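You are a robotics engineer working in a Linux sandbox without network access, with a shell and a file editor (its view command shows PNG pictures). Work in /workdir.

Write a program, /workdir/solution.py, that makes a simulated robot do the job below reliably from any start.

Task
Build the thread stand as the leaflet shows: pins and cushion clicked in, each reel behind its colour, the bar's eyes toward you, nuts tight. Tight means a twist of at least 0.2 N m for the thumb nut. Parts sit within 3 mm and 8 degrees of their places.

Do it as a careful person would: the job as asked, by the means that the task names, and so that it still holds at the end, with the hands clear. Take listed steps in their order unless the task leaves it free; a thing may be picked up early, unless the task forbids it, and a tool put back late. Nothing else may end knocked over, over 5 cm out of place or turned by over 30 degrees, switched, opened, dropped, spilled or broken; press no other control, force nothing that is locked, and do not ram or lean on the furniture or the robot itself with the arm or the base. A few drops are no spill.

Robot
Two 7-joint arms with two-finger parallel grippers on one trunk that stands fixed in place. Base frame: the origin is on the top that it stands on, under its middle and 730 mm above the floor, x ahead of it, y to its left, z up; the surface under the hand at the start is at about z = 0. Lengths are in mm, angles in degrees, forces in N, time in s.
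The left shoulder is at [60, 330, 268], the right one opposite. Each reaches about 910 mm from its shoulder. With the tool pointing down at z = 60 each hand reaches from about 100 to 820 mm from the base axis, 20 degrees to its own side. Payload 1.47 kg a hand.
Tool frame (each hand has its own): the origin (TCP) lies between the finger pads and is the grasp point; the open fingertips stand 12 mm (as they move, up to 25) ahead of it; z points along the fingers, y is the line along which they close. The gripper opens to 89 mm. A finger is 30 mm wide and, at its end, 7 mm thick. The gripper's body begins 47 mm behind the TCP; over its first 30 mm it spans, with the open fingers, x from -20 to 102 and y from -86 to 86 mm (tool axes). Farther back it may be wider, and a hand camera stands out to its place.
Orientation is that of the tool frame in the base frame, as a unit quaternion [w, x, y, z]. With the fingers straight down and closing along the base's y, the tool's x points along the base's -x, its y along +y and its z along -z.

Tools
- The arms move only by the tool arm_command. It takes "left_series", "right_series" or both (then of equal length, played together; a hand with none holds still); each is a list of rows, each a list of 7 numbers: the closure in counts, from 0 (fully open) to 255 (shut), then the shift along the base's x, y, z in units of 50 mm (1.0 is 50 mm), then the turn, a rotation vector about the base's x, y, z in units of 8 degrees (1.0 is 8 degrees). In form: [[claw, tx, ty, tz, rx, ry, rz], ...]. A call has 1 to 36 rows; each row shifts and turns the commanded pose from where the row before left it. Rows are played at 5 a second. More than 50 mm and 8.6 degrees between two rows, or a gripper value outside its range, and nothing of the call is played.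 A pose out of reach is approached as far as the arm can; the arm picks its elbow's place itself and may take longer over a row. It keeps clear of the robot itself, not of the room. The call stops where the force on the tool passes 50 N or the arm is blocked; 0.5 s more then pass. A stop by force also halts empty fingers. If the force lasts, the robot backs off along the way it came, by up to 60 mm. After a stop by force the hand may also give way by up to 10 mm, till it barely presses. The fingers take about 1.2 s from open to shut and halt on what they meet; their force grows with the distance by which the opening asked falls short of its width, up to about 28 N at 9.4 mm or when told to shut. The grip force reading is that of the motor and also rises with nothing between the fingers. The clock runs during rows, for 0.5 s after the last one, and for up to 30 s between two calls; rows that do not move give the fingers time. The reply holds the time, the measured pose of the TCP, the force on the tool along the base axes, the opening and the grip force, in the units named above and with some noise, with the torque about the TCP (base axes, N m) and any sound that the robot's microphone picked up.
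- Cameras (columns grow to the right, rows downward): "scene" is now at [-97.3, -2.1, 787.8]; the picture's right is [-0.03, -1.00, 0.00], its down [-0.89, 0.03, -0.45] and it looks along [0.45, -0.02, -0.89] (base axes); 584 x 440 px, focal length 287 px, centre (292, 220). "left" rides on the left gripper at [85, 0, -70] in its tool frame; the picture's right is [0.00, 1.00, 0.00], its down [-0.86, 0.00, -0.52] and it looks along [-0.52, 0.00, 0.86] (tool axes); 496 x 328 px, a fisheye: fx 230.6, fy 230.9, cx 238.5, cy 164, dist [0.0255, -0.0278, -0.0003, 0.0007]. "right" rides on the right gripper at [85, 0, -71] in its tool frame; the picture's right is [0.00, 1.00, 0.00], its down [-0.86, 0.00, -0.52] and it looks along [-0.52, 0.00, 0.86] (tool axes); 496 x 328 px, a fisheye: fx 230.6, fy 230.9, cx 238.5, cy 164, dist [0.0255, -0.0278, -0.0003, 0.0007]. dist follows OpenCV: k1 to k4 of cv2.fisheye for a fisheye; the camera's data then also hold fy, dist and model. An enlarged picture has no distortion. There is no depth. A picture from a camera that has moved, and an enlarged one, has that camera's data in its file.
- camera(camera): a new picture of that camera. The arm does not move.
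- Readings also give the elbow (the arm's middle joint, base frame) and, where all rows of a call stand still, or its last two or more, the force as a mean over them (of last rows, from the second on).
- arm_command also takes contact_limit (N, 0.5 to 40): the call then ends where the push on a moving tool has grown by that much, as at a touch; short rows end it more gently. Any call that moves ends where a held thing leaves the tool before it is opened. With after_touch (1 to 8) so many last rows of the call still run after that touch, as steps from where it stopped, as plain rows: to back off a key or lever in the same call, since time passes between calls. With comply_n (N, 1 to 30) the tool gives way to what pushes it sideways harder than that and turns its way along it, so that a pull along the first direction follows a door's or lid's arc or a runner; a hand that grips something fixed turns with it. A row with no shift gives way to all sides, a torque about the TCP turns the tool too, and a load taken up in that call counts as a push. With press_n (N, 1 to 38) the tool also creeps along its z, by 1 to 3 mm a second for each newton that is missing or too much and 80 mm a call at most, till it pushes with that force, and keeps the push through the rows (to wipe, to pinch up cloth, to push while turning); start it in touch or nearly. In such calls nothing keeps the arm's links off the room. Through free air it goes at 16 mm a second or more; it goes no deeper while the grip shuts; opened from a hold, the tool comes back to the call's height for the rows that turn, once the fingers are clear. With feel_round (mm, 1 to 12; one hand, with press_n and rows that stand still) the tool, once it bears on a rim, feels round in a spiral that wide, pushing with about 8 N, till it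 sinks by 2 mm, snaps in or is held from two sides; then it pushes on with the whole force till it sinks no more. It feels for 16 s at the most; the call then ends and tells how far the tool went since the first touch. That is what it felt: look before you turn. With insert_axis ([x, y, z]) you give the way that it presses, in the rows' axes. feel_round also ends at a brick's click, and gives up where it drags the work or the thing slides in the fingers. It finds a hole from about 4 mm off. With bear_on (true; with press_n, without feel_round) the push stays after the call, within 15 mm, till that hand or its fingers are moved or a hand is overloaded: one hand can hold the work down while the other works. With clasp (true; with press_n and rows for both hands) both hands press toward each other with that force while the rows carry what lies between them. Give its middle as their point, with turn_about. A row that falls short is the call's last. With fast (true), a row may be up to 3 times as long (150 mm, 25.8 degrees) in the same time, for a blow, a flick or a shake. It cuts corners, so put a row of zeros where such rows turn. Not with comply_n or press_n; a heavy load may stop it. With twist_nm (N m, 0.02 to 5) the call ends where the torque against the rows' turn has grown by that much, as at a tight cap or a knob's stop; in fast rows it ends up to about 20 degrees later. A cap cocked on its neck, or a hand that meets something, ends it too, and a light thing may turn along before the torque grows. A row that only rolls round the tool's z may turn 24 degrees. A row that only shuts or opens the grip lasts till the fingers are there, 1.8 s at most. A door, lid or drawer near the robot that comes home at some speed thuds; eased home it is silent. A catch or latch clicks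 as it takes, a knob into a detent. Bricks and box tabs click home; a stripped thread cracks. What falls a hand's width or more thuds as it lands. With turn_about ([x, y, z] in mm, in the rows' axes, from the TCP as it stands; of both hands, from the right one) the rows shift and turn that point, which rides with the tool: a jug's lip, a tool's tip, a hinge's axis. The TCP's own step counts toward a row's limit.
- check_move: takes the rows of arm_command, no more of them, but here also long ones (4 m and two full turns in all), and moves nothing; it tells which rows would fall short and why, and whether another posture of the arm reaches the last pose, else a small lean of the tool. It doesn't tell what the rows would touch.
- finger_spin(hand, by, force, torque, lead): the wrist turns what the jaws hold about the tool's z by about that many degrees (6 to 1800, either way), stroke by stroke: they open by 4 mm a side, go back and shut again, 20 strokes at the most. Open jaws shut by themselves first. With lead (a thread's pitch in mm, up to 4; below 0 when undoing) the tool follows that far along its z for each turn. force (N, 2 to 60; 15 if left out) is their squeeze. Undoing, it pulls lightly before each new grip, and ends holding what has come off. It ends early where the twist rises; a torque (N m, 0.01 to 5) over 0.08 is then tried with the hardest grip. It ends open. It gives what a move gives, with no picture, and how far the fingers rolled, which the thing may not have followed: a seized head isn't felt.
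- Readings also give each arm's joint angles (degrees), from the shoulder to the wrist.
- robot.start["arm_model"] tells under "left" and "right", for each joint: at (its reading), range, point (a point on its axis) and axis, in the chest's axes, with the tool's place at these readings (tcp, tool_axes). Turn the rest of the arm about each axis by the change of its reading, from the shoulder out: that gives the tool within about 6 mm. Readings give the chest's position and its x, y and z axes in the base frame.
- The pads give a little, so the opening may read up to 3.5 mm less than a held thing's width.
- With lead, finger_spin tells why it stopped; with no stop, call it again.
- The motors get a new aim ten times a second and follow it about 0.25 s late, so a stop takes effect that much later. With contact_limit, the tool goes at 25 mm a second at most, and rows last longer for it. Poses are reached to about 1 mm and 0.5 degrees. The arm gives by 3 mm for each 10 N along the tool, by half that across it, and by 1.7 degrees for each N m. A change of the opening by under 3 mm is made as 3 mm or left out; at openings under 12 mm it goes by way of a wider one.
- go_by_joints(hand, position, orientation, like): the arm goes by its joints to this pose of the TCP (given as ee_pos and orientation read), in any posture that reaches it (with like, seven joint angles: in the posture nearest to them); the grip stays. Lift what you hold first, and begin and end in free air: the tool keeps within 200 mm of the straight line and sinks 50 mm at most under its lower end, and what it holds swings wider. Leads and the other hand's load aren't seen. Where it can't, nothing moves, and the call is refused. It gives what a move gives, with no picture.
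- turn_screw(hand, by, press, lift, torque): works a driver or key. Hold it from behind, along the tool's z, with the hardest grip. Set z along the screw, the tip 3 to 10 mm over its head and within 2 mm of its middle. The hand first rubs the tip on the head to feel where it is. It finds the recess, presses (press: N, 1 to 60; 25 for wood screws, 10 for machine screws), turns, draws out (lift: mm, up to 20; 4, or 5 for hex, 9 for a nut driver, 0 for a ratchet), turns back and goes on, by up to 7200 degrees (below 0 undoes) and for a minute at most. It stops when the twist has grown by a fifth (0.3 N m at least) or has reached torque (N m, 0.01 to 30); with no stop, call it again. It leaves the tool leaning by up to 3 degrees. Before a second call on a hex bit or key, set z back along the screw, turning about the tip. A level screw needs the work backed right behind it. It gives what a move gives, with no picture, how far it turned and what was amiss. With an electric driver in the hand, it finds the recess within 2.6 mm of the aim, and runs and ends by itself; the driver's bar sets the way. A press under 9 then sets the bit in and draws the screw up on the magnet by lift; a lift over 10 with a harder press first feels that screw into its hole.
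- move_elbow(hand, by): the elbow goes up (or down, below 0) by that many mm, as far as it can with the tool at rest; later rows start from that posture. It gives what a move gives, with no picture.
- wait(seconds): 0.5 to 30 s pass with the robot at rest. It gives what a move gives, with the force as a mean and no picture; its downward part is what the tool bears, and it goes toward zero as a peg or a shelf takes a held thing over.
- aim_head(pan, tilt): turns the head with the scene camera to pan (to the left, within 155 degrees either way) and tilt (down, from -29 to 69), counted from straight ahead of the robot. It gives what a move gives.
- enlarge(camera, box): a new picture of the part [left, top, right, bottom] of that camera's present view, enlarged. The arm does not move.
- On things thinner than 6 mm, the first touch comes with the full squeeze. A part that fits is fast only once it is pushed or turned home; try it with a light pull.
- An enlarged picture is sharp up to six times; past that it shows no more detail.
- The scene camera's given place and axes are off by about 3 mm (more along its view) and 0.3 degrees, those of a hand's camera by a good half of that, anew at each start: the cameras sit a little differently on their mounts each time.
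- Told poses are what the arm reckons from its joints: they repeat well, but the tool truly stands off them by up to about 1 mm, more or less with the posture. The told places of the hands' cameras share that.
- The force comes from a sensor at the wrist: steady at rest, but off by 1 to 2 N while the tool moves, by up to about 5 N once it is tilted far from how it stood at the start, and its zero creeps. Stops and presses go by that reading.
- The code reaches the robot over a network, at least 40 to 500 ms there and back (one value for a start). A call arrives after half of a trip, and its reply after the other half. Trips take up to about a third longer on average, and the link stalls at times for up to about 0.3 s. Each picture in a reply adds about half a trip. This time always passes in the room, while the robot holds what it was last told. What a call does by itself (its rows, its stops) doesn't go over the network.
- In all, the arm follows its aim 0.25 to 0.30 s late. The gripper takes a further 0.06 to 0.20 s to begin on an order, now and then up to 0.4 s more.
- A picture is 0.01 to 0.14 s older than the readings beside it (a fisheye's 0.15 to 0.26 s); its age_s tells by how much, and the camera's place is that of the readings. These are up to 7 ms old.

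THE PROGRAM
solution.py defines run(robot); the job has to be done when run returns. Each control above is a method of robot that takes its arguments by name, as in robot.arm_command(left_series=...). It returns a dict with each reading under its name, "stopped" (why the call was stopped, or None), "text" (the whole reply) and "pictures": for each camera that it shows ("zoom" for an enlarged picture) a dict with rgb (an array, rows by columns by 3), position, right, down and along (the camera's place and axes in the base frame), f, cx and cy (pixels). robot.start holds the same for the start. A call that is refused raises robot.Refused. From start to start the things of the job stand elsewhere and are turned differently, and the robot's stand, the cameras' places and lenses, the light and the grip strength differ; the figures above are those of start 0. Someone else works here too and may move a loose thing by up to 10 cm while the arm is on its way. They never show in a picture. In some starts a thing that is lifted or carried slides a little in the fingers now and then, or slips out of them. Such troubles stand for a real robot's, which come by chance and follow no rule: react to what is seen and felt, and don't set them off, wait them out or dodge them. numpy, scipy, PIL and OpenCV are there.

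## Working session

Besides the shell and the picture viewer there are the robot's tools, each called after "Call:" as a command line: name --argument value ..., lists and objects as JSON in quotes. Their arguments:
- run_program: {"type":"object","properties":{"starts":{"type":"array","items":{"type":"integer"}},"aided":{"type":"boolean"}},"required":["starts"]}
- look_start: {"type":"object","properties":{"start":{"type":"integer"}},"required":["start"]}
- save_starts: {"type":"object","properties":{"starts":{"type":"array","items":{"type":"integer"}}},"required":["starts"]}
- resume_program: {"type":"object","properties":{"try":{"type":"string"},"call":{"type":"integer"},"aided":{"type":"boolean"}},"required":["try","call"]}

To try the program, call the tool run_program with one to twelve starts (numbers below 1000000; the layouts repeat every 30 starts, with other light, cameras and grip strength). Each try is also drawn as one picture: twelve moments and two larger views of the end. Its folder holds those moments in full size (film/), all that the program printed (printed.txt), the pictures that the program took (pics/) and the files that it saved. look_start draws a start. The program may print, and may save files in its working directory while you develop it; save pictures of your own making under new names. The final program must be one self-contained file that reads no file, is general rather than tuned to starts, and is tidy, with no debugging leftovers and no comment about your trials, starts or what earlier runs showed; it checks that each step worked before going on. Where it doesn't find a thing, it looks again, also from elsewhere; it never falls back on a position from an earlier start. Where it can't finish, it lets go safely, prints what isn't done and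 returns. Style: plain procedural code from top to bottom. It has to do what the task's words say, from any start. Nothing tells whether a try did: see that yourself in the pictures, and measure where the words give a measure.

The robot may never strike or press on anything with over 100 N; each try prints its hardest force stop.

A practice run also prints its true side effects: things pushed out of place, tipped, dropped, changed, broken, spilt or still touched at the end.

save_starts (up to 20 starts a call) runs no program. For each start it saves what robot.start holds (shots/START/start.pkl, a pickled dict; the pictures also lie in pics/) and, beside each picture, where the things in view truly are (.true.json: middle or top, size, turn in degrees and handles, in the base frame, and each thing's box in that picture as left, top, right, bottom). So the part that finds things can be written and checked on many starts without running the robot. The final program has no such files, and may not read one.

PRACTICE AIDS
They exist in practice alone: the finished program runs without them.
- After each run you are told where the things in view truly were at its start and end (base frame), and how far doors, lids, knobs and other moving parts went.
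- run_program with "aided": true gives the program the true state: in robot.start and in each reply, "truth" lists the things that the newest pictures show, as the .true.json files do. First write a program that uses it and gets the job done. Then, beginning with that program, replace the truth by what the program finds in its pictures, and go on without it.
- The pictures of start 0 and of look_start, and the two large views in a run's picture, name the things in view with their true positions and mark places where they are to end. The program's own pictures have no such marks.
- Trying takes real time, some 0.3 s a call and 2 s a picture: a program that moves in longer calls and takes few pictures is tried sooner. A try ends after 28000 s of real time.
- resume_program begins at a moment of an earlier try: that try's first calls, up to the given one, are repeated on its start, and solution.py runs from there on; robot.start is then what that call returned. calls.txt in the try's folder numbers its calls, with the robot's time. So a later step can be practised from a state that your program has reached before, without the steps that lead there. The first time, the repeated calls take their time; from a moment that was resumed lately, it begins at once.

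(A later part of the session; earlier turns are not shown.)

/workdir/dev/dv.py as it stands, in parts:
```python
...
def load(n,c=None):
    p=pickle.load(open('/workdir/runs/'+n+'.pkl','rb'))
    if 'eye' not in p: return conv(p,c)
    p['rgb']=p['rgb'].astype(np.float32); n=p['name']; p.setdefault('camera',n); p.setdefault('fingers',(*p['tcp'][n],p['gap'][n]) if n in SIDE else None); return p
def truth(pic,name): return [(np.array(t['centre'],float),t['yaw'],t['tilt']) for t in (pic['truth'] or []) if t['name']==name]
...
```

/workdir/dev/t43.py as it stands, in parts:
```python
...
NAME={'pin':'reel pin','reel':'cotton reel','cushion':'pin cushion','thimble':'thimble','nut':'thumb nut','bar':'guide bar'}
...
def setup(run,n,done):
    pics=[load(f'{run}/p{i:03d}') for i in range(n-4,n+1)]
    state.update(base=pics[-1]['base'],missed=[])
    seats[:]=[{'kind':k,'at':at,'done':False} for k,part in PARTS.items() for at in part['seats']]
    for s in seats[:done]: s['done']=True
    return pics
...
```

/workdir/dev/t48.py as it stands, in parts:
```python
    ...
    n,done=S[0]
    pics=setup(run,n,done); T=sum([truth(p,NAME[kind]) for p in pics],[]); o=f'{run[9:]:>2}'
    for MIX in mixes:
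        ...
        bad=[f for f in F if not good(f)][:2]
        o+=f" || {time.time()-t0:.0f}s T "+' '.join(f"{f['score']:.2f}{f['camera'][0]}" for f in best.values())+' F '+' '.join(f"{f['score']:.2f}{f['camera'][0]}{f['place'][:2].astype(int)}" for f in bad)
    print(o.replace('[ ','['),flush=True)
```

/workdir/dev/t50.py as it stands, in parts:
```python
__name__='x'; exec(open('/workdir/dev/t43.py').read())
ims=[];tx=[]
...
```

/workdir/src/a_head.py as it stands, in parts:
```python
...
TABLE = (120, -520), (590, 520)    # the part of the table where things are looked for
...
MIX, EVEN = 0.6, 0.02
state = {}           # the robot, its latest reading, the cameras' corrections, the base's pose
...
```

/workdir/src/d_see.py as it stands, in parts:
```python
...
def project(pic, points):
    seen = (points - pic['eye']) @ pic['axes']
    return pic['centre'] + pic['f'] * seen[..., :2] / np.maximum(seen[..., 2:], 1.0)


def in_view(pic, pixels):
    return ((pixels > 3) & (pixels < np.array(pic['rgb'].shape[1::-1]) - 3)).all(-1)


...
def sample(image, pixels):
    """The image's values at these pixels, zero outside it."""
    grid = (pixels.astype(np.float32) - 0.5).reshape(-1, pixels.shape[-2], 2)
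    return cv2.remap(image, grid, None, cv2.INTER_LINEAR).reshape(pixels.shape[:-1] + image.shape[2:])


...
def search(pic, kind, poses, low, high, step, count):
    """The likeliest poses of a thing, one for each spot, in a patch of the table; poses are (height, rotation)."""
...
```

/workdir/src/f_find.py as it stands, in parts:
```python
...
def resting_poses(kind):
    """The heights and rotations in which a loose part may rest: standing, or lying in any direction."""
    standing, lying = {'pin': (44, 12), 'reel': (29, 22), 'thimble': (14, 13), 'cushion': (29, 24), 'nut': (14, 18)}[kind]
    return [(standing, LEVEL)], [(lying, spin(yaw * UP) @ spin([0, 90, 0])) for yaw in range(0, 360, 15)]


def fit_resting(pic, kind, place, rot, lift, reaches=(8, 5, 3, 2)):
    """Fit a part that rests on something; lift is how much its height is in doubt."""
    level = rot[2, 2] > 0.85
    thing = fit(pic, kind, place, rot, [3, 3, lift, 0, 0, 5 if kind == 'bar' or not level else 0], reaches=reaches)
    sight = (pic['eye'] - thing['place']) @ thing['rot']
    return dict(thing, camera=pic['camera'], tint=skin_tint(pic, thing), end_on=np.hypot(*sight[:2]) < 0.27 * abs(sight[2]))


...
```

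Call:
run_program --starts '[12,19,24,7,17,42,54,3]' --aided true

```text
start 12: the program ran to its end; ended at 21 s after 24 calls; force stops 0; side effects: none; picture: runs/022_start12/film.png
truly, at the start (base frame, mm): thread stand base middle [356.0, 138.0, 64.0], turned -22.0 degrees; cotton reel middle [375.0, 323.0, 30.0], turned 0.0 degrees; cotton reel middle [315.0, 387.0, 30.0], turned 0.0 degrees; cotton reel middle [435.0, 323.0, 30.0], turned 0.0 degrees; cotton reel middle [315.0, 323.0, 30.0], turned 0.0 degrees; cotton reel middle [435.0, 387.0, 30.0], turned 0.0 degrees; cotton reel middle [375.0, 387.0, 30.0], turned 0.0 degrees; thimble middle [450.0, -280.0, 9.0], turned -178.0 degrees; guide bar middle [405.0, -120.0, 20.0], turned 0.0 degrees; reel pin middle [300.0, -165.0, 45.0], turned 0.0 degrees; reel pin middle [300.0, -210.0, 45.0], turned 0.0 degrees; reel pin middle [335.0, -165.0, 45.0], turned 0.0 degrees; reel pin middle [335.0, -210.0, 45.0], turned 0.0 degrees; reel pin middle [370.0, -165.0, 45.0], turned 0.0 degrees; reel pin middle [370.0, -210.0, 45.0], turned 0.0 degrees; pin cushion middle [419.0, -188.0, 30.0], turned 0.0 degrees
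truly, at the end (base frame, mm): thread stand base middle [356.0, 138.0, 64.0], turned -22.0 degrees; cotton reel middle [375.0, 323.0, 30.0], turned 0.0 degrees; cotton reel middle [315.0, 387.0, 30.0], turned 0.0 degrees; cotton reel middle [435.0, 323.0, 30.0], turned 0.0 degrees; cotton reel middle [315.0, 323.0, 30.0], turned 0.0 degrees; cotton reel middle [435.0, 387.0, 30.0], turned 0.0 degrees; cotton reel middle [375.0, 387.0, 30.0], turned 0.0 degrees; thimble middle [450.0, -280.0, 9.0], turned -178.0 degrees; guide bar middle [405.0, -120.0, 20.0], turned 0.0 degrees; reel pin middle [300.0, -165.0, 45.0], turned 0.0 degrees; reel pin middle [300.0, -210.0, 45.0], turned 0.0 degrees; reel pin middle [335.0, -165.0, 45.0], turned 0.0 degrees; reel pin middle [335.0, -210.0, 45.0], turned 0.0 degrees; reel pin middle [370.0, -165.0, 45.0], turned 0.0 degrees; reel pin middle [370.0, -210.0, 45.0], turned 0.0 degrees; pin cushion middle [419.0, -188.0, 30.0], turned 0.0 degrees

start 19: the program ran to its end; ended at 17 s after 24 calls; force stops 0; side effects: none; picture: runs/022_start19/film.png
truly, at the start (base frame, mm): thread stand base middle [315.0, -9.0, 64.0], turned 169.0 degrees; cotton reel middle [325.0, 173.0, 30.0], turned 0.0 degrees; cotton reel middle [265.0, 237.0, 30.0], turned 0.0 degrees; cotton reel middle [385.0, 173.0, 30.0], turned 0.0 degrees; cotton reel middle [265.0, 173.0, 30.0], turned 0.0 degrees; cotton reel middle [385.0, 237.0, 30.0], turned 0.0 degrees; cotton reel middle [325.0, 237.0, 30.0], turned 0.0 degrees; thimble middle [339.0, -438.0, 9.0], turned -173.0 degrees; guide bar middle [355.0, -270.0, 20.0], turned 0.0 degrees; reel pin middle [250.0, -315.0, 45.0], turned 0.0 degrees; reel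 pin middle [250.0, -360.0, 45.0], turned 0.0 degrees; reel pin middle [285.0, -315.0, 45.0], turned 0.0 degrees; reel pin middle [285.0, -360.0, 45.0], turned 0.0 degrees; reel pin middle [320.0, -315.0, 45.0], turned 0.0 degrees; reel pin middle [320.0, -360.0, 45.0], turned 0.0 degrees; pin cushion middle [369.0, -338.0, 30.0], turned 0.0 degrees
truly, at the end (base frame, mm): thread stand base middle [315.0, -9.0, 64.0], turned 169.0 degrees; cotton reel middle [325.0, 173.0, 30.0], turned 0.0 degrees; cotton reel middle [265.0, 237.0, 30.0], turned 0.0 degrees; cotton reel middle [385.0, 173.0, 30.0], turned 0.0 degrees; cotton reel middle [265.0, 173.0, 30.0], turned 0.0 degrees; cotton reel middle [385.0, 237.0, 30.0], turned 0.0 degrees; cotton reel middle [325.0, 237.0, 30.0], turned 0.0 degrees; thimble middle [339.0, -438.0, 9.0], turned -173.0 degrees; guide bar middle [355.0, -270.0, 20.0], turned 0.0 degrees; reel pin middle [250.0, -315.0, 45.0], turned 0.0 degrees; reel pin middle [250.0, -360.0, 45.0], turned 0.0 degrees; reel pin middle [285.0, -315.0, 45.0], turned 0.0 degrees; reel pin middle [285.0, -360.0, 45.0], turned 0.0 degrees; reel pin middle [320.0, -315.0, 45.0], turned 0.0 degrees; reel pin middle [320.0, -360.0, 45.0], turned 0.0 degrees; pin cushion middle [369.0, -338.0, 30.0], turned 0.0 degrees

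start 24: the program ran to its end; ended at 23 s after 25 calls; force stops 0; side effects: none; picture: runs/022_start24/film.png
truly, at the start (base frame, mm): thread stand base middle [284.0, -83.0, 64.0], turned -20.0 degrees; cotton reel middle [325.0, 173.0, 30.0], turned 0.0 degrees; cotton reel middle [265.0, 237.0, 30.0], turned 0.0 degrees; cotton reel middle [385.0, 173.0, 30.0], turned 0.0 degrees; cotton reel middle [265.0, 173.0, 30.0], turned 0.0 degrees; cotton reel middle [385.0, 237.0, 30.0], turned 0.0 degrees; cotton reel middle [325.0, 237.0, 30.0], turned 0.0 degrees; thimble middle [364.0, -432.0, 9.0], turned 1.0 degrees; guide bar middle [355.0, -270.0, 20.0], turned 0.0 degrees; reel pin middle [250.0, -315.0, 45.0], turned 0.0 degrees; reel pin middle [250.0, -360.0, 45.0], turned 0.0 degrees; reel pin middle [285.0, -315.0, 45.0], turned 0.0 degrees; reel pin middle [285.0, -360.0, 45.0], turned 0.0 degrees; reel pin middle [320.0, -315.0, 45.0], turned 0.0 degrees; reel pin middle [320.0, -360.0, 45.0], turned 0.0 degrees; pin cushion middle [369.0, -338.0, 30.0], turned 0.0 degrees
truly, at the end (base frame, mm): thread stand base middle [284.0, -83.0, 64.0], turned -20.0 degrees; cotton reel middle [325.0, 173.0, 30.0], turned 0.0 degrees; cotton reel middle [265.0, 237.0, 30.0], turned 0.0 degrees; cotton reel middle [385.0, 173.0, 30.0], turned 0.0 degrees; cotton reel middle [265.0, 173.0, 30.0], turned 0.0 degrees; cotton reel middle [385.0, 237.0, 30.0], turned 0.0 degrees; cotton reel middle [325.0, 237.0, 30.0], turned 0.0 degrees; thimble middle [364.0, -432.0, 9.0], turned 1.0 degrees; guide bar middle [355.0, -270.0, 20.0], turned 0.0 degrees; reel pin middle [250.0, -315.0, 45.0], turned 0.0 degrees; reel pin middle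 [250.0, -360.0, 45.0], turned 0.0 degrees; reel pin middle [285.0, -315.0, 45.0], turned 0.0 degrees; reel pin middle [285.0, -360.0, 45.0], turned 0.0 degrees; reel pin middle [320.0, -315.0, 45.0], turned 0.0 degrees; reel pin middle [320.0, -360.0, 45.0], turned 0.0 degrees; pin cushion middle [369.0, -338.0, 30.0], turned 0.0 degrees

start 7: the program ran to its end; ended at 21 s after 25 calls; force stops 0; side effects: none; picture: runs/022_start7/film.png
truly, at the start (base frame, mm): thread stand base middle [269.0, 9.0, 64.0], turned 86.0 degrees; cotton reel middle [275.0, 223.0, 30.0], turned 0.0 degrees; cotton reel middle [215.0, 287.0, 30.0], turned 0.0 degrees; cotton reel middle [335.0, 223.0, 30.0], turned 0.0 degrees; cotton reel middle [215.0, 223.0, 30.0], turned 0.0 degrees; cotton reel middle [335.0, 287.0, 30.0], turned 0.0 degrees; cotton reel middle [275.0, 287.0, 30.0], turned 0.0 degrees; thimble middle [364.0, -340.0, 17.0], turned 13.0 degrees; guide bar middle [305.0, -220.0, 20.0], turned 0.0 degrees; reel pin middle [200.0, -265.0, 45.0], turned 0.0 degrees; reel pin middle [200.0, -310.0, 45.0], turned 0.0 degrees; reel pin middle [235.0, -265.0, 45.0], turned 0.0 degrees; reel pin middle [235.0, -310.0, 45.0], turned 0.0 degrees; reel pin middle [270.0, -265.0, 45.0], turned 0.0 degrees; reel pin middle [270.0, -310.0, 45.0], turned 0.0 degrees; pin cushion middle [319.0, -288.0, 30.0], turned 0.0 degrees
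truly, at the end (base frame, mm): thread stand base middle [269.0, 9.0, 64.0], turned 86.0 degrees; cotton reel middle [275.0, 223.0, 30.0], turned 0.0 degrees; cotton reel middle [215.0, 287.0, 30.0], turned 0.0 degrees; cotton reel middle [335.0, 223.0, 30.0], turned 0.0 degrees; cotton reel middle [215.0, 223.0, 30.0], turned 0.0 degrees; cotton reel middle [335.0, 287.0, 30.0], turned 0.0 degrees; cotton reel middle [275.0, 287.0, 30.0], turned 0.0 degrees; thimble middle [364.0, -340.0, 17.0], turned 13.0 degrees; guide bar middle [305.0, -220.0, 20.0], turned 0.0 degrees; reel pin middle [200.0, -265.0, 45.0], turned 0.0 degrees; reel pin middle [200.0, -310.0, 45.0], turned 0.0 degrees; reel pin middle [235.0, -265.0, 45.0], turned 0.0 degrees; reel pin middle [235.0, -310.0, 45.0], turned 0.0 degrees; reel pin middle [270.0, -265.0, 45.0], turned 0.0 degrees; reel pin middle [270.0, -310.0, 45.0], turned 0.0 degrees; pin cushion middle [319.0, -288.0, 30.0], turned 0.0 degrees

start 17: the program ran to its end; ended at 12 s after 24 calls; force stops 0; side effects: none; picture: runs/022_start17/film.png
truly, at the start (base frame, mm): thread stand base middle [330.0, 118.0, 64.0], turned 18.0 degrees; cotton reel middle [377.0, 317.0, 30.0], turned 5.0 degrees; cotton reel middle [312.0, 375.0, 30.0], turned 5.0 degrees; cotton reel middle [437.0, 322.0, 30.0], turned 5.0 degrees; cotton reel middle [317.0, 311.0, 30.0], turned 5.0 degrees; cotton reel middle [431.0, 386.0, 30.0], turned 5.0 degrees; cotton reel middle [372.0, 381.0, 30.0], turned 5.0 degrees; thimble middle [475.0, -188.0, 17.0], turned 0.0 degrees; guide bar middle [405.0, -120.0, 20.0], turned 0.0 degrees; reel pin middle [300.0, -165.0, 45.0], turned 0.0 degrees; reel pin middle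 [300.0, -210.0, 45.0], turned 0.0 degrees; reel pin middle [335.0, -165.0, 45.0], turned 0.0 degrees; reel pin middle [335.0, -210.0, 45.0], turned 0.0 degrees; reel pin middle [370.0, -165.0, 45.0], turned 0.0 degrees; reel pin middle [370.0, -210.0, 45.0], turned 0.0 degrees; pin cushion middle [419.0, -188.0, 30.0], turned 0.0 degrees
truly, at the end (base frame, mm): thread stand base middle [330.0, 118.0, 64.0], turned 18.0 degrees; cotton reel middle [377.0, 317.0, 30.0], turned 5.0 degrees; cotton reel middle [312.0, 375.0, 30.0], turned 5.0 degrees; cotton reel middle [437.0, 322.0, 30.0], turned 5.0 degrees; cotton reel middle [317.0, 311.0, 30.0], turned 5.0 degrees; cotton reel middle [431.0, 386.0, 30.0], turned 5.0 degrees; cotton reel middle [372.0, 381.0, 30.0], turned 5.0 degrees; thimble middle [475.0, -188.0, 17.0], turned 0.0 degrees; guide bar middle [405.0, -120.0, 20.0], turned 0.0 degrees; reel pin middle [300.0, -165.0, 45.0], turned 0.0 degrees; reel pin middle [300.0, -210.0, 45.0], turned 0.0 degrees; reel pin middle [335.0, -165.0, 45.0], turned 0.0 degrees; reel pin middle [335.0, -210.0, 45.0], turned 0.0 degrees; reel pin middle [370.0, -165.0, 45.0], turned 0.0 degrees; reel pin middle [370.0, -210.0, 45.0], turned 0.0 degrees; pin cushion middle [419.0, -188.0, 30.0], turned 0.0 degrees

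start 42: the program ran to its end; ended at 12 s after 24 calls; force stops 0; side effects: none; picture: runs/022_start42/film.png
truly, at the start (base frame, mm): thread stand base middle [356.0, 138.0, 64.0], turned -22.0 degrees; cotton reel middle [375.0, 323.0, 30.0], turned 0.0 degrees; cotton reel middle [315.0, 387.0, 30.0], turned 0.0 degrees; cotton reel middle [435.0, 323.0, 30.0], turned 0.0 degrees; cotton reel middle [315.0, 323.0, 30.0], turned 0.0 degrees; cotton reel middle [435.0, 387.0, 30.0], turned 0.0 degrees; cotton reel middle [375.0, 387.0, 30.0], turned 0.0 degrees; thimble middle [450.0, -280.0, 9.0], turned -178.0 degrees; guide bar middle [405.0, -120.0, 20.0], turned 0.0 degrees; reel pin middle [300.0, -165.0, 45.0], turned 0.0 degrees; reel pin middle [300.0, -210.0, 45.0], turned 0.0 degrees; reel pin middle [335.0, -165.0, 45.0], turned 0.0 degrees; reel pin middle [335.0, -210.0, 45.0], turned 0.0 degrees; reel pin middle [370.0, -165.0, 45.0], turned 0.0 degrees; reel pin middle [370.0, -210.0, 45.0], turned 0.0 degrees; pin cushion middle [419.0, -188.0, 30.0], turned 0.0 degrees
truly, at the end (base frame, mm): thread stand base middle [356.0, 138.0, 64.0], turned -22.0 degrees; cotton reel middle [375.0, 323.0, 30.0], turned 0.0 degrees; cotton reel middle [315.0, 387.0, 30.0], turned 0.0 degrees; cotton reel middle [435.0, 323.0, 30.0], turned 0.0 degrees; cotton reel middle [315.0, 323.0, 30.0], turned 0.0 degrees; cotton reel middle [435.0, 387.0, 30.0], turned 0.0 degrees; cotton reel middle [375.0, 387.0, 30.0], turned 0.0 degrees; thimble middle [450.0, -280.0, 9.0], turned -178.0 degrees; guide bar middle [405.0, -120.0, 20.0], turned 0.0 degrees; reel pin middle [300.0, -165.0, 45.0], turned 0.0 degrees; reel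 pin middle [300.0, -210.0, 45.0], turned 0.0 degrees; reel pin middle [335.0, -165.0, 45.0], turned 0.0 degrees; reel pin middle [335.0, -210.0, 45.0], turned 0.0 degrees; reel pin middle [370.0, -165.0, 45.0], turned 0.0 degrees; reel pin middle [370.0, -210.0, 45.0], turned 0.0 degrees; pin cushion middle [419.0, -188.0, 30.0], turned 0.0 degrees

start 54: the program ran to its end; ended at 26 s after 24 calls; force stops 0; side effects: none; picture: runs/022_start54/film.png
truly, at the start (base frame, mm): thread stand base middle [284.0, -83.0, 64.0], turned -20.0 degrees; cotton reel middle [325.0, 173.0, 30.0], turned 0.0 degrees; cotton reel middle [265.0, 237.0, 30.0], turned 0.0 degrees; cotton reel middle [385.0, 173.0, 30.0], turned 0.0 degrees; cotton reel middle [265.0, 173.0, 30.0], turned 0.0 degrees; cotton reel middle [385.0, 237.0, 30.0], turned 0.0 degrees; cotton reel middle [325.0, 237.0, 30.0], turned 0.0 degrees; thimble middle [364.0, -432.0, 9.0], turned 1.0 degrees; guide bar middle [355.0, -270.0, 20.0], turned 0.0 degrees; reel pin middle [250.0, -315.0, 45.0], turned 0.0 degrees; reel pin middle [250.0, -360.0, 45.0], turned 0.0 degrees; reel pin middle [285.0, -315.0, 45.0], turned 0.0 degrees; reel pin middle [285.0, -360.0, 45.0], turned 0.0 degrees; reel pin middle [320.0, -315.0, 45.0], turned 0.0 degrees; reel pin middle [320.0, -360.0, 45.0], turned 0.0 degrees; pin cushion middle [369.0, -338.0, 30.0], turned 0.0 degrees
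truly, at the end (base frame, mm): thread stand base middle [284.0, -83.0, 64.0], turned -20.0 degrees; cotton reel middle [325.0, 173.0, 30.0], turned 0.0 degrees; cotton reel middle [265.0, 237.0, 30.0], turned 0.0 degrees; cotton reel middle [385.0, 173.0, 30.0], turned 0.0 degrees; cotton reel middle [265.0, 173.0, 30.0], turned 0.0 degrees; cotton reel middle [385.0, 237.0, 30.0], turned 0.0 degrees; cotton reel middle [325.0, 237.0, 30.0], turned 0.0 degrees; thimble middle [364.0, -432.0, 9.0], turned 1.0 degrees; guide bar middle [355.0, -270.0, 20.0], turned 0.0 degrees; reel pin middle [250.0, -315.0, 45.0], turned 0.0 degrees; reel pin middle [250.0, -360.0, 45.0], turned 0.0 degrees; reel pin middle [285.0, -315.0, 45.0], turned 0.0 degrees; reel pin middle [285.0, -360.0, 45.0], turned 0.0 degrees; reel pin middle [320.0, -315.0, 45.0], turned 0.0 degrees; reel pin middle [320.0, -360.0, 45.0], turned 0.0 degrees; pin cushion middle [369.0, -338.0, 30.0], turned 0.0 degrees

start 3: the program ran to its end; ended at 19 s after 24 calls; force stops 0; side effects: none; picture: runs/022_start3/film.png
truly, at the start (base frame, mm): thread stand base middle [353.0, 80.0, 64.0], turned -11.0 degrees; cotton reel middle [367.0, 277.0, 30.0], turned 2.0 degrees; cotton reel middle [305.0, 339.0, 30.0], turned 2.0 degrees; cotton reel middle [427.0, 278.0, 30.0], turned 2.0 degrees; cotton reel middle [307.0, 275.0, 30.0], turned 2.0 degrees; cotton reel middle [425.0, 342.0, 30.0], turned 2.0 degrees; cotton reel middle [365.0, 340.0, 30.0], turned 2.0 degrees; thimble middle [383.0, -320.0, 11.0], turned 65.0 degrees; guide bar middle [405.0, -170.0, 20.0], turned 0.0 degrees; reel pin middle [300.0, -215.0, 45.0], turned 0.0 degrees; reel pin middle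 [300.0, -260.0, 45.0], turned 0.0 degrees; reel pin middle [335.0, -215.0, 45.0], turned 0.0 degrees; reel pin middle [335.0, -260.0, 45.0], turned 0.0 degrees; reel pin middle [370.0, -215.0, 45.0], turned 0.0 degrees; reel pin middle [370.0, -260.0, 45.0], turned 0.0 degrees; pin cushion middle [419.0, -238.0, 30.0], turned 0.0 degrees
truly, at the end (base frame, mm): thread stand base middle [353.0, 80.0, 64.0], turned -11.0 degrees; cotton reel middle [367.0, 277.0, 30.0], turned 2.0 degrees; cotton reel middle [305.0, 339.0, 30.0], turned 2.0 degrees; cotton reel middle [427.0, 278.0, 30.0], turned 2.0 degrees; cotton reel middle [307.0, 275.0, 30.0], turned 2.0 degrees; cotton reel middle [425.0, 342.0, 30.0], turned 2.0 degrees; cotton reel middle [365.0, 340.0, 30.0], turned 2.0 degrees; thimble middle [383.0, -320.0, 11.0], turned 65.0 degrees; guide bar middle [405.0, -170.0, 20.0], turned 0.0 degrees; reel pin middle [300.0, -215.0, 45.0], turned 0.0 degrees; reel pin middle [300.0, -260.0, 45.0], turned 0.0 degrees; reel pin middle [335.0, -215.0, 45.0], turned 0.0 degrees; reel pin middle [335.0, -260.0, 45.0], turned 0.0 degrees; reel pin middle [370.0, -215.0, 45.0], turned 0.0 degrees; reel pin middle [370.0, -260.0, 45.0], turned 0.0 degrees; pin cushion middle [419.0, -238.0, 30.0], turned 0.0 degrees
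```

```bash
cd /workdir; cat > dev/t51.py <<'P'
__name__='x'; exec(open('/workdir/dev/t43.py').read())
kind=sys.argv[1]; which=eval(sys.argv[2]); MIX=float(sys.argv[3])
for run in sys.argv[4:]:
    N=len(glob.glob(f'/workdir/runs/{run}/p0*.pkl')); P=[load(f'{run}/p{i:03d}') for i in range(N)]
    state.update(base=P[-1]['base'],missed=[]); T=sum([truth(p,NAME[kind]) for p in P],[]); o=f'{run[9:]:>2}'
    for label,pics in (('wide',P[:3]+[P[13],P[16]]),('tile',P[3:13]+P[14:16]+P[17:19])):
        t0=time.time(); W=6 if kind in('pin','reel') else 2 if kind=='nut' else 1
        F=[dict(fit_resting(p,kind,pl,rot,0,(4,3,2)),w=w) for w in which for p in pics for pl,rot in search(p,kind,resting_poses(kind)[w][::1+w*0],*TABLE,2,W+4)]
        F=sorted(filter(plausible,F),key=lambda f:-f['score'])
        good=lambda f: next((tuple(t[0]) for t in T if np.linalg.norm((f['place']-t[0])[:2])<15),None)
        best={}
        for f in F:
            if good(f): best.setdefault((good(f),f['camera'] if W==1 else 0,f['w']),f)
        bad=[f for f in F if not good(f)][:3]
        o+=f" || {time.time()-t0:.0f}s T "+' '.join(f"{f['score']:.2f}{f['camera'][0]}{'L'*f['w']}" for f in best.values())+' F '+' '.join(f"{f['score']:.2f}{f['camera'][0]}{'L'*f['w']}{f['place'][:2].astype(int)}" for f in bad)
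    print(o.replace('[ ','['),flush=True)
print([ (p['rgb'].shape[:2],round(p['f']/np.linalg.norm(p['eye']-[350,-300,0]),1)) for p in (P[2],P[7],P[12],P[16],P[17],P[-1])])
P
python dev/t51.py thimble '(0,1)' 0.6 022_start{12,19,24} > /tmp/a.txt & python dev/t51.py thimble '(0,1)' 0.6 022_start{42,54}; python dev/t51.py thimble '(0,)' 0.6 022_start{7,17,3}; python dev/t51.py pin '(0,)' 0.6 022_start{7,17,3,12,19,24}; wait; cat /tmp/a.txt
```

```text
42 || 33s T 0.42rL 0.39s F 0.53sL[533 129] 0.49lL[434 384] 0.48sL[386 398] || 45s T 0.44rL 0.41sL 0.31s 0.15r F 0.51sL[552  77] 0.51sL[552  77] 0.50sL[386 398]
54 || 30s T 0.57sL 0.56rL 0.40r F 0.57sL[544 -116] 0.56s[326 -153] 0.55s[366 -168] || 42s T 0.63sL 0.54rL 0.41r 0.37s F 0.60sL[544 -116] 0.60sL[544 -116] 0.49sL[282 259]
[((440, 584), np.float64(0.9)), ((440, 584), np.float64(1.5)), ((440, 584), np.float64(1.8)), ((496, 496), np.float64(1.1)), ((496, 496), np.float64(1.5)), ((440, 584), np.float64(4.6))]
 7 || 2s T 0.55r 0.40s F 0.47s[231 237] 0.47s[237 229] 0.46s[231 237] || 4s T 0.63s 0.62r F 0.42s[237 229] 0.40s[238 297] 0.37s[238 297]
17 || 2s T 0.59s 0.33r F 0.46s[371 385] 0.45s[315 316] 0.40l[297 341] || 4s T 0.56s F 0.49s[371 386] 0.43s[371 385] 0.42s[371 385]
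 3 || 2s T 0.69s 0.53r F 0.47s[406   9] 0.46s[322  26] 0.44l[443 322] || 4s T 0.77s 0.70r F 0.40s[368 345] 0.39s[279  34] 0.37s[237  43]
[((440, 584), np.float64(0.9)), ((440, 584), np.float64(1.5)), ((440, 584), np.float64(1.8)), ((496, 496), np.float64(1.1)), ((496, 496), np.float64(1.5)), ((440, 584), np.float64(4.4))]
 7 || 3s T 0.85r 0.80r 0.76r 0.64s 0.63r 0.59s F 0.52l[334 287] 0.41s[233 125] 0.40s[218 -104] || 6s T 0.86r 0.83r 0.76r 0.70r 0.70s 0.66s F 0.51l[334 287] 0.48l[334 287] 0.37s[229 119]
17 || 3s T 0.80r 0.73r 0.66r 0.61s 0.60s 0.50s F 0.44s[425 191] 0.43s[521 -33] 0.42s[207 122] || 5s T 0.74s 0.74s 0.72s 0.72s 0.69s 0.67s F 0.34s[473 -102] 0.33s[425 191] 0.31s[414 479]
 3 || 2s T 0.89r 0.88r 0.87r 0.85r 0.83r 0.63s F 0.41s[246 136] 0.40s[245 136] 0.38s[478  97] || 5s T 0.94r 0.89r 0.88r 0.84r 0.83r 0.74s F 0.41l[306 275] 0.41s[246 136] 0.40l[306 275]
12 || 2s T 0.71r 0.69r 0.67s 0.65s 0.54s 0.49s F 0.41l[273 223] 0.36s[337 321] 0.36s[401 472] || 5s T 0.60s 0.59s 0.58s 0.58s 0.55s 0.53s F 0.34s[295 374] 0.34l[267 224] 0.34s[469 132]
19 || 2s T 0.66r 0.64s 0.60s 0.56s 0.54r 0.49r F 0.47r[430 -278] 0.44s[419 -71] 0.43s[194 -30] || 5s T 0.80r 0.71s 0.69s 0.64s 0.64r 0.60s F 0.52s[195 -30] 0.45s[190 -30] 0.41s[418 -72]
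24 || 2s T 0.65s 0.63r 0.62r 0.62r 0.58s 0.45s F 0.40r[432 -280] 0.40s[180  -8] 0.36r[386 -193] || 5s T 0.73r 0.71r 0.69r 0.67r 0.64r 0.62r F 0.38s[411 -85] 0.37s[187  -8] 0.37r[432 -280]
[((440, 584), np.float64(0.9)), ((440, 584), np.float64(1.6)), ((440, 584), np.float64(1.8)), ((496, 496), np.float64(1.1)), ((496, 496), np.float64(1.5)), ((440, 584), np.float64(4.5))]
12 || 35s T 0.38rL F 0.55lL[285 297] 0.54sL[511 125] 0.50sL[511 126] || 47s T 0.56sL 0.45rL 0.30s F 0.54sL[512 126] 0.53lL[285 297] 0.50sL[541  75]
19 || 27s T 0.61sL 0.59rL 0.50s 0.42r F 0.61sL[548 -116] 0.59sL[548 -116] 0.58rL[480 -264] || 41s T 0.63sL 0.55rL 0.46r 0.33s F 0.65sL[476 -62] 0.61sL[548 -116] 0.60sL[548 -116]
24 || 32s T 0.54sL 0.45rL 0.32r F 0.59sL[546 -123] 0.58sL[546 -123] 0.57sL[266 174] || 34s T 0.65sL 0.44rL 0.39r 0.28s F 0.60sL[546 -123] 0.60sL[546 -124] 0.54sL[586 -38]
[((440, 584), np.float64(0.9)), ((440, 584), np.float64(1.6)), ((440, 584), np.float64(1.8)), ((496, 496), np.float64(1.1)), ((496, 496), np.float64(1.5)), ((440, 584), np.float64(4.5))]
```

```bash
cd /workdir; cat > dev/t52.py <<'P'
__name__='x'; exec(open('/workdir/dev/t43.py').read())
import os
def data(run):
    N=len(glob.glob(f'/workdir/runs/{run}/p0*.pkl')); P=[load(f'{run}/p{i:03d}') for i in range(N)]
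    state.update(base=P[-1]['base'],missed=[]); T=sum([truth(p,'thimble') for p in P],[])[0]; pics=P[3:13]+P[14:16]+P[17:19]
    fn=f'/tmp/finds_{run}.pkl'
    if not os.path.exists(fn):
        pickle.dump([dict(fit_resting(p,'thimble',pl,rot,0,(4,3,2)),w=w,k=k) for w in (0,1) for k,p in enumerate(pics) for pl,rot in search(p,'thimble',resting_poses('thimble')[w],*TABLE,2,5)],open(fn,'wb'))
    return pics,T,pickle.load(open(fn,'rb'))
def bare(pic,f,r=21):
    sight=f['place']-pic['eye']; sight/=np.linalg.norm(sight); a=np.cross(sight,[1,0,0]); a/=np.linalg.norm(a); b=np.cross(sight,a)
    t=np.linspace(0,2*np.pi,60,endpoint=False)[:,None]; px=project(pic,f['place']+r*(np.cos(t)*a+np.sin(t)*b)); px=px[in_view(pic,px)]
    c=np.log(sample(cv2.GaussianBlur(pic['rgb'],(0,0),1.5),px)+15); m=np.median(c,0); d=c-m; lum=d.mean(1); chroma=np.linalg.norm(d-lum[:,None],axis=1)
    return np.mean(np.exp(-(lum/0.25)**2-(chroma/0.08)**2)), (m[0]+m[1])/2-m[2], m.mean()
for run in sys.argv[1:]:
    pics,T,F=data(run); F=sorted(filter(plausible,F),key=lambda f:-f['score'])
    for f in F: f['b']=bare(pics[f['k']],f); f['m']=f['score']+0.5*f['b'][0]
    F.sort(key=lambda f:-f['m']); good=lambda f:np.linalg.norm((f['place']-T[0])[:2])<15
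    s=lambda f:f"{f['m']:.2f}={f['score']:.2f}{f['camera'][0]}{'L'*f['w']} b{f['b'][0]:.2f} y{f['b'][1]:.1f} l{f['b'][2]:.1f}"
    print(run[9:],'T',' | '.join([s(f) for f in F if good(f)][:2]),'\n     F',' | '.join([s(f)+str(f['place'][:2].astype(int)) for f in F if not good(f)][:4]))
P
python dev/t52.py 022_start{12,19,24,3} > /tmp/a.txt & python dev/t52.py 022_start{42,54,7,17}; wait; cat /tmp/a.txt
```

```text
42 T 0.87=0.44rL b0.86 y0.1 l5.0 | 0.81=0.41sL b0.80 y0.2 l4.9 
     F 0.87=0.51sL b0.73 y0.1 l5.5[552  77] | 0.84=0.48sL b0.72 y0.5 l4.8[ 287 -117] | 0.84=0.48sL b0.72 y0.5 l4.8[ 287 -117] | 0.83=0.51sL b0.64 y0.1 l5.5[552  77]
54 T 1.08=0.63sL b0.89 y0.1 l4.7 | 0.96=0.52rL b0.88 y0.1 l4.6 
     F 0.87=0.38s b0.98 y-0.0 l4.4[357 -56] | 0.87=0.60sL b0.54 y0.0 l5.4[ 544 -116] | 0.86=0.60sL b0.54 y0.0 l5.4[ 544 -116] | 0.81=0.33sL b0.95 y-0.0 l4.4[351 -58]
7 T 0.81=0.62r b0.38 y0.4 l4.4 | 0.79=0.59s b0.39 y0.5 l4.4 
     F 0.88=0.50sL b0.74 y0.1 l5.4[453 -34] | 0.84=0.54lL b0.60 y0.4 l4.5[220 225] | 0.84=0.56sL b0.54 y0.1 l5.4[492 -38] | 0.81=0.45sL b0.72 y0.5 l4.5[353 232]
17 T 0.92=0.56s b0.72 y0.6 l4.6 | 0.69=0.34sL b0.69 y0.6 l4.6 
     F 0.85=0.49sL b0.72 y0.1 l5.5[543  83] | 0.85=0.51sL b0.67 y0.1 l5.4[543  83] | 0.83=0.47sL b0.72 y0.5 l4.7[ 285 -116] | 0.80=0.43sL b0.74 y0.1 l5.5[583 -15]
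12 T 0.93=0.56sL b0.74 y0.1 l4.7 | 0.90=0.53sL b0.73 y0.1 l4.7 
     F 0.86=0.50sL b0.72 y0.0 l5.4[541  75] | 0.85=0.48sL b0.74 y0.0 l5.4[541  72] | 0.75=0.38s b0.74 y-0.0 l4.5[383  59] | 0.74=0.40sL b0.67 y0.4 l4.6[ 277 -119]
19 T 1.11=0.63sL b0.96 y0.1 l4.9 | 1.02=0.55rL b0.94 y0.1 l4.7 
     F 0.91=0.48sL b0.87 y0.5 l4.7[388 236] | 0.91=0.43sL b0.95 y0.0 l4.6[431 -76] | 0.87=0.40s b0.95 y0.0 l4.6[432 -76] | 0.86=0.65sL b0.43 y0.1 l5.2[476 -62]
24 T 1.00=0.65sL b0.70 y0.1 l4.4 | 0.99=0.64sL b0.68 y0.1 l4.4 
     F 0.90=0.53sL b0.75 y-0.0 l5.4[502 -14] | 0.86=0.52sL b0.68 y-0.0 l5.4[533 -13] | 0.83=0.60sL b0.46 y0.0 l5.3[ 546 -124] | 0.83=0.60sL b0.45 y0.0 l5.1[ 546 -123]
3 T 1.08=0.77s b0.64 y0.1 l4.9 | 1.01=0.70s b0.62 y0.1 l4.9 
     F 0.85=0.48sL b0.74 y0.0 l5.6[550  -5] | 0.83=0.56rL b0.55 y0.4 l4.8[ 293 -267] | 0.82=0.45sL b0.74 y0.0 l5.6[570  -5] | 0.82=0.58sL b0.49 y0.1 l5.0[540 126]
```

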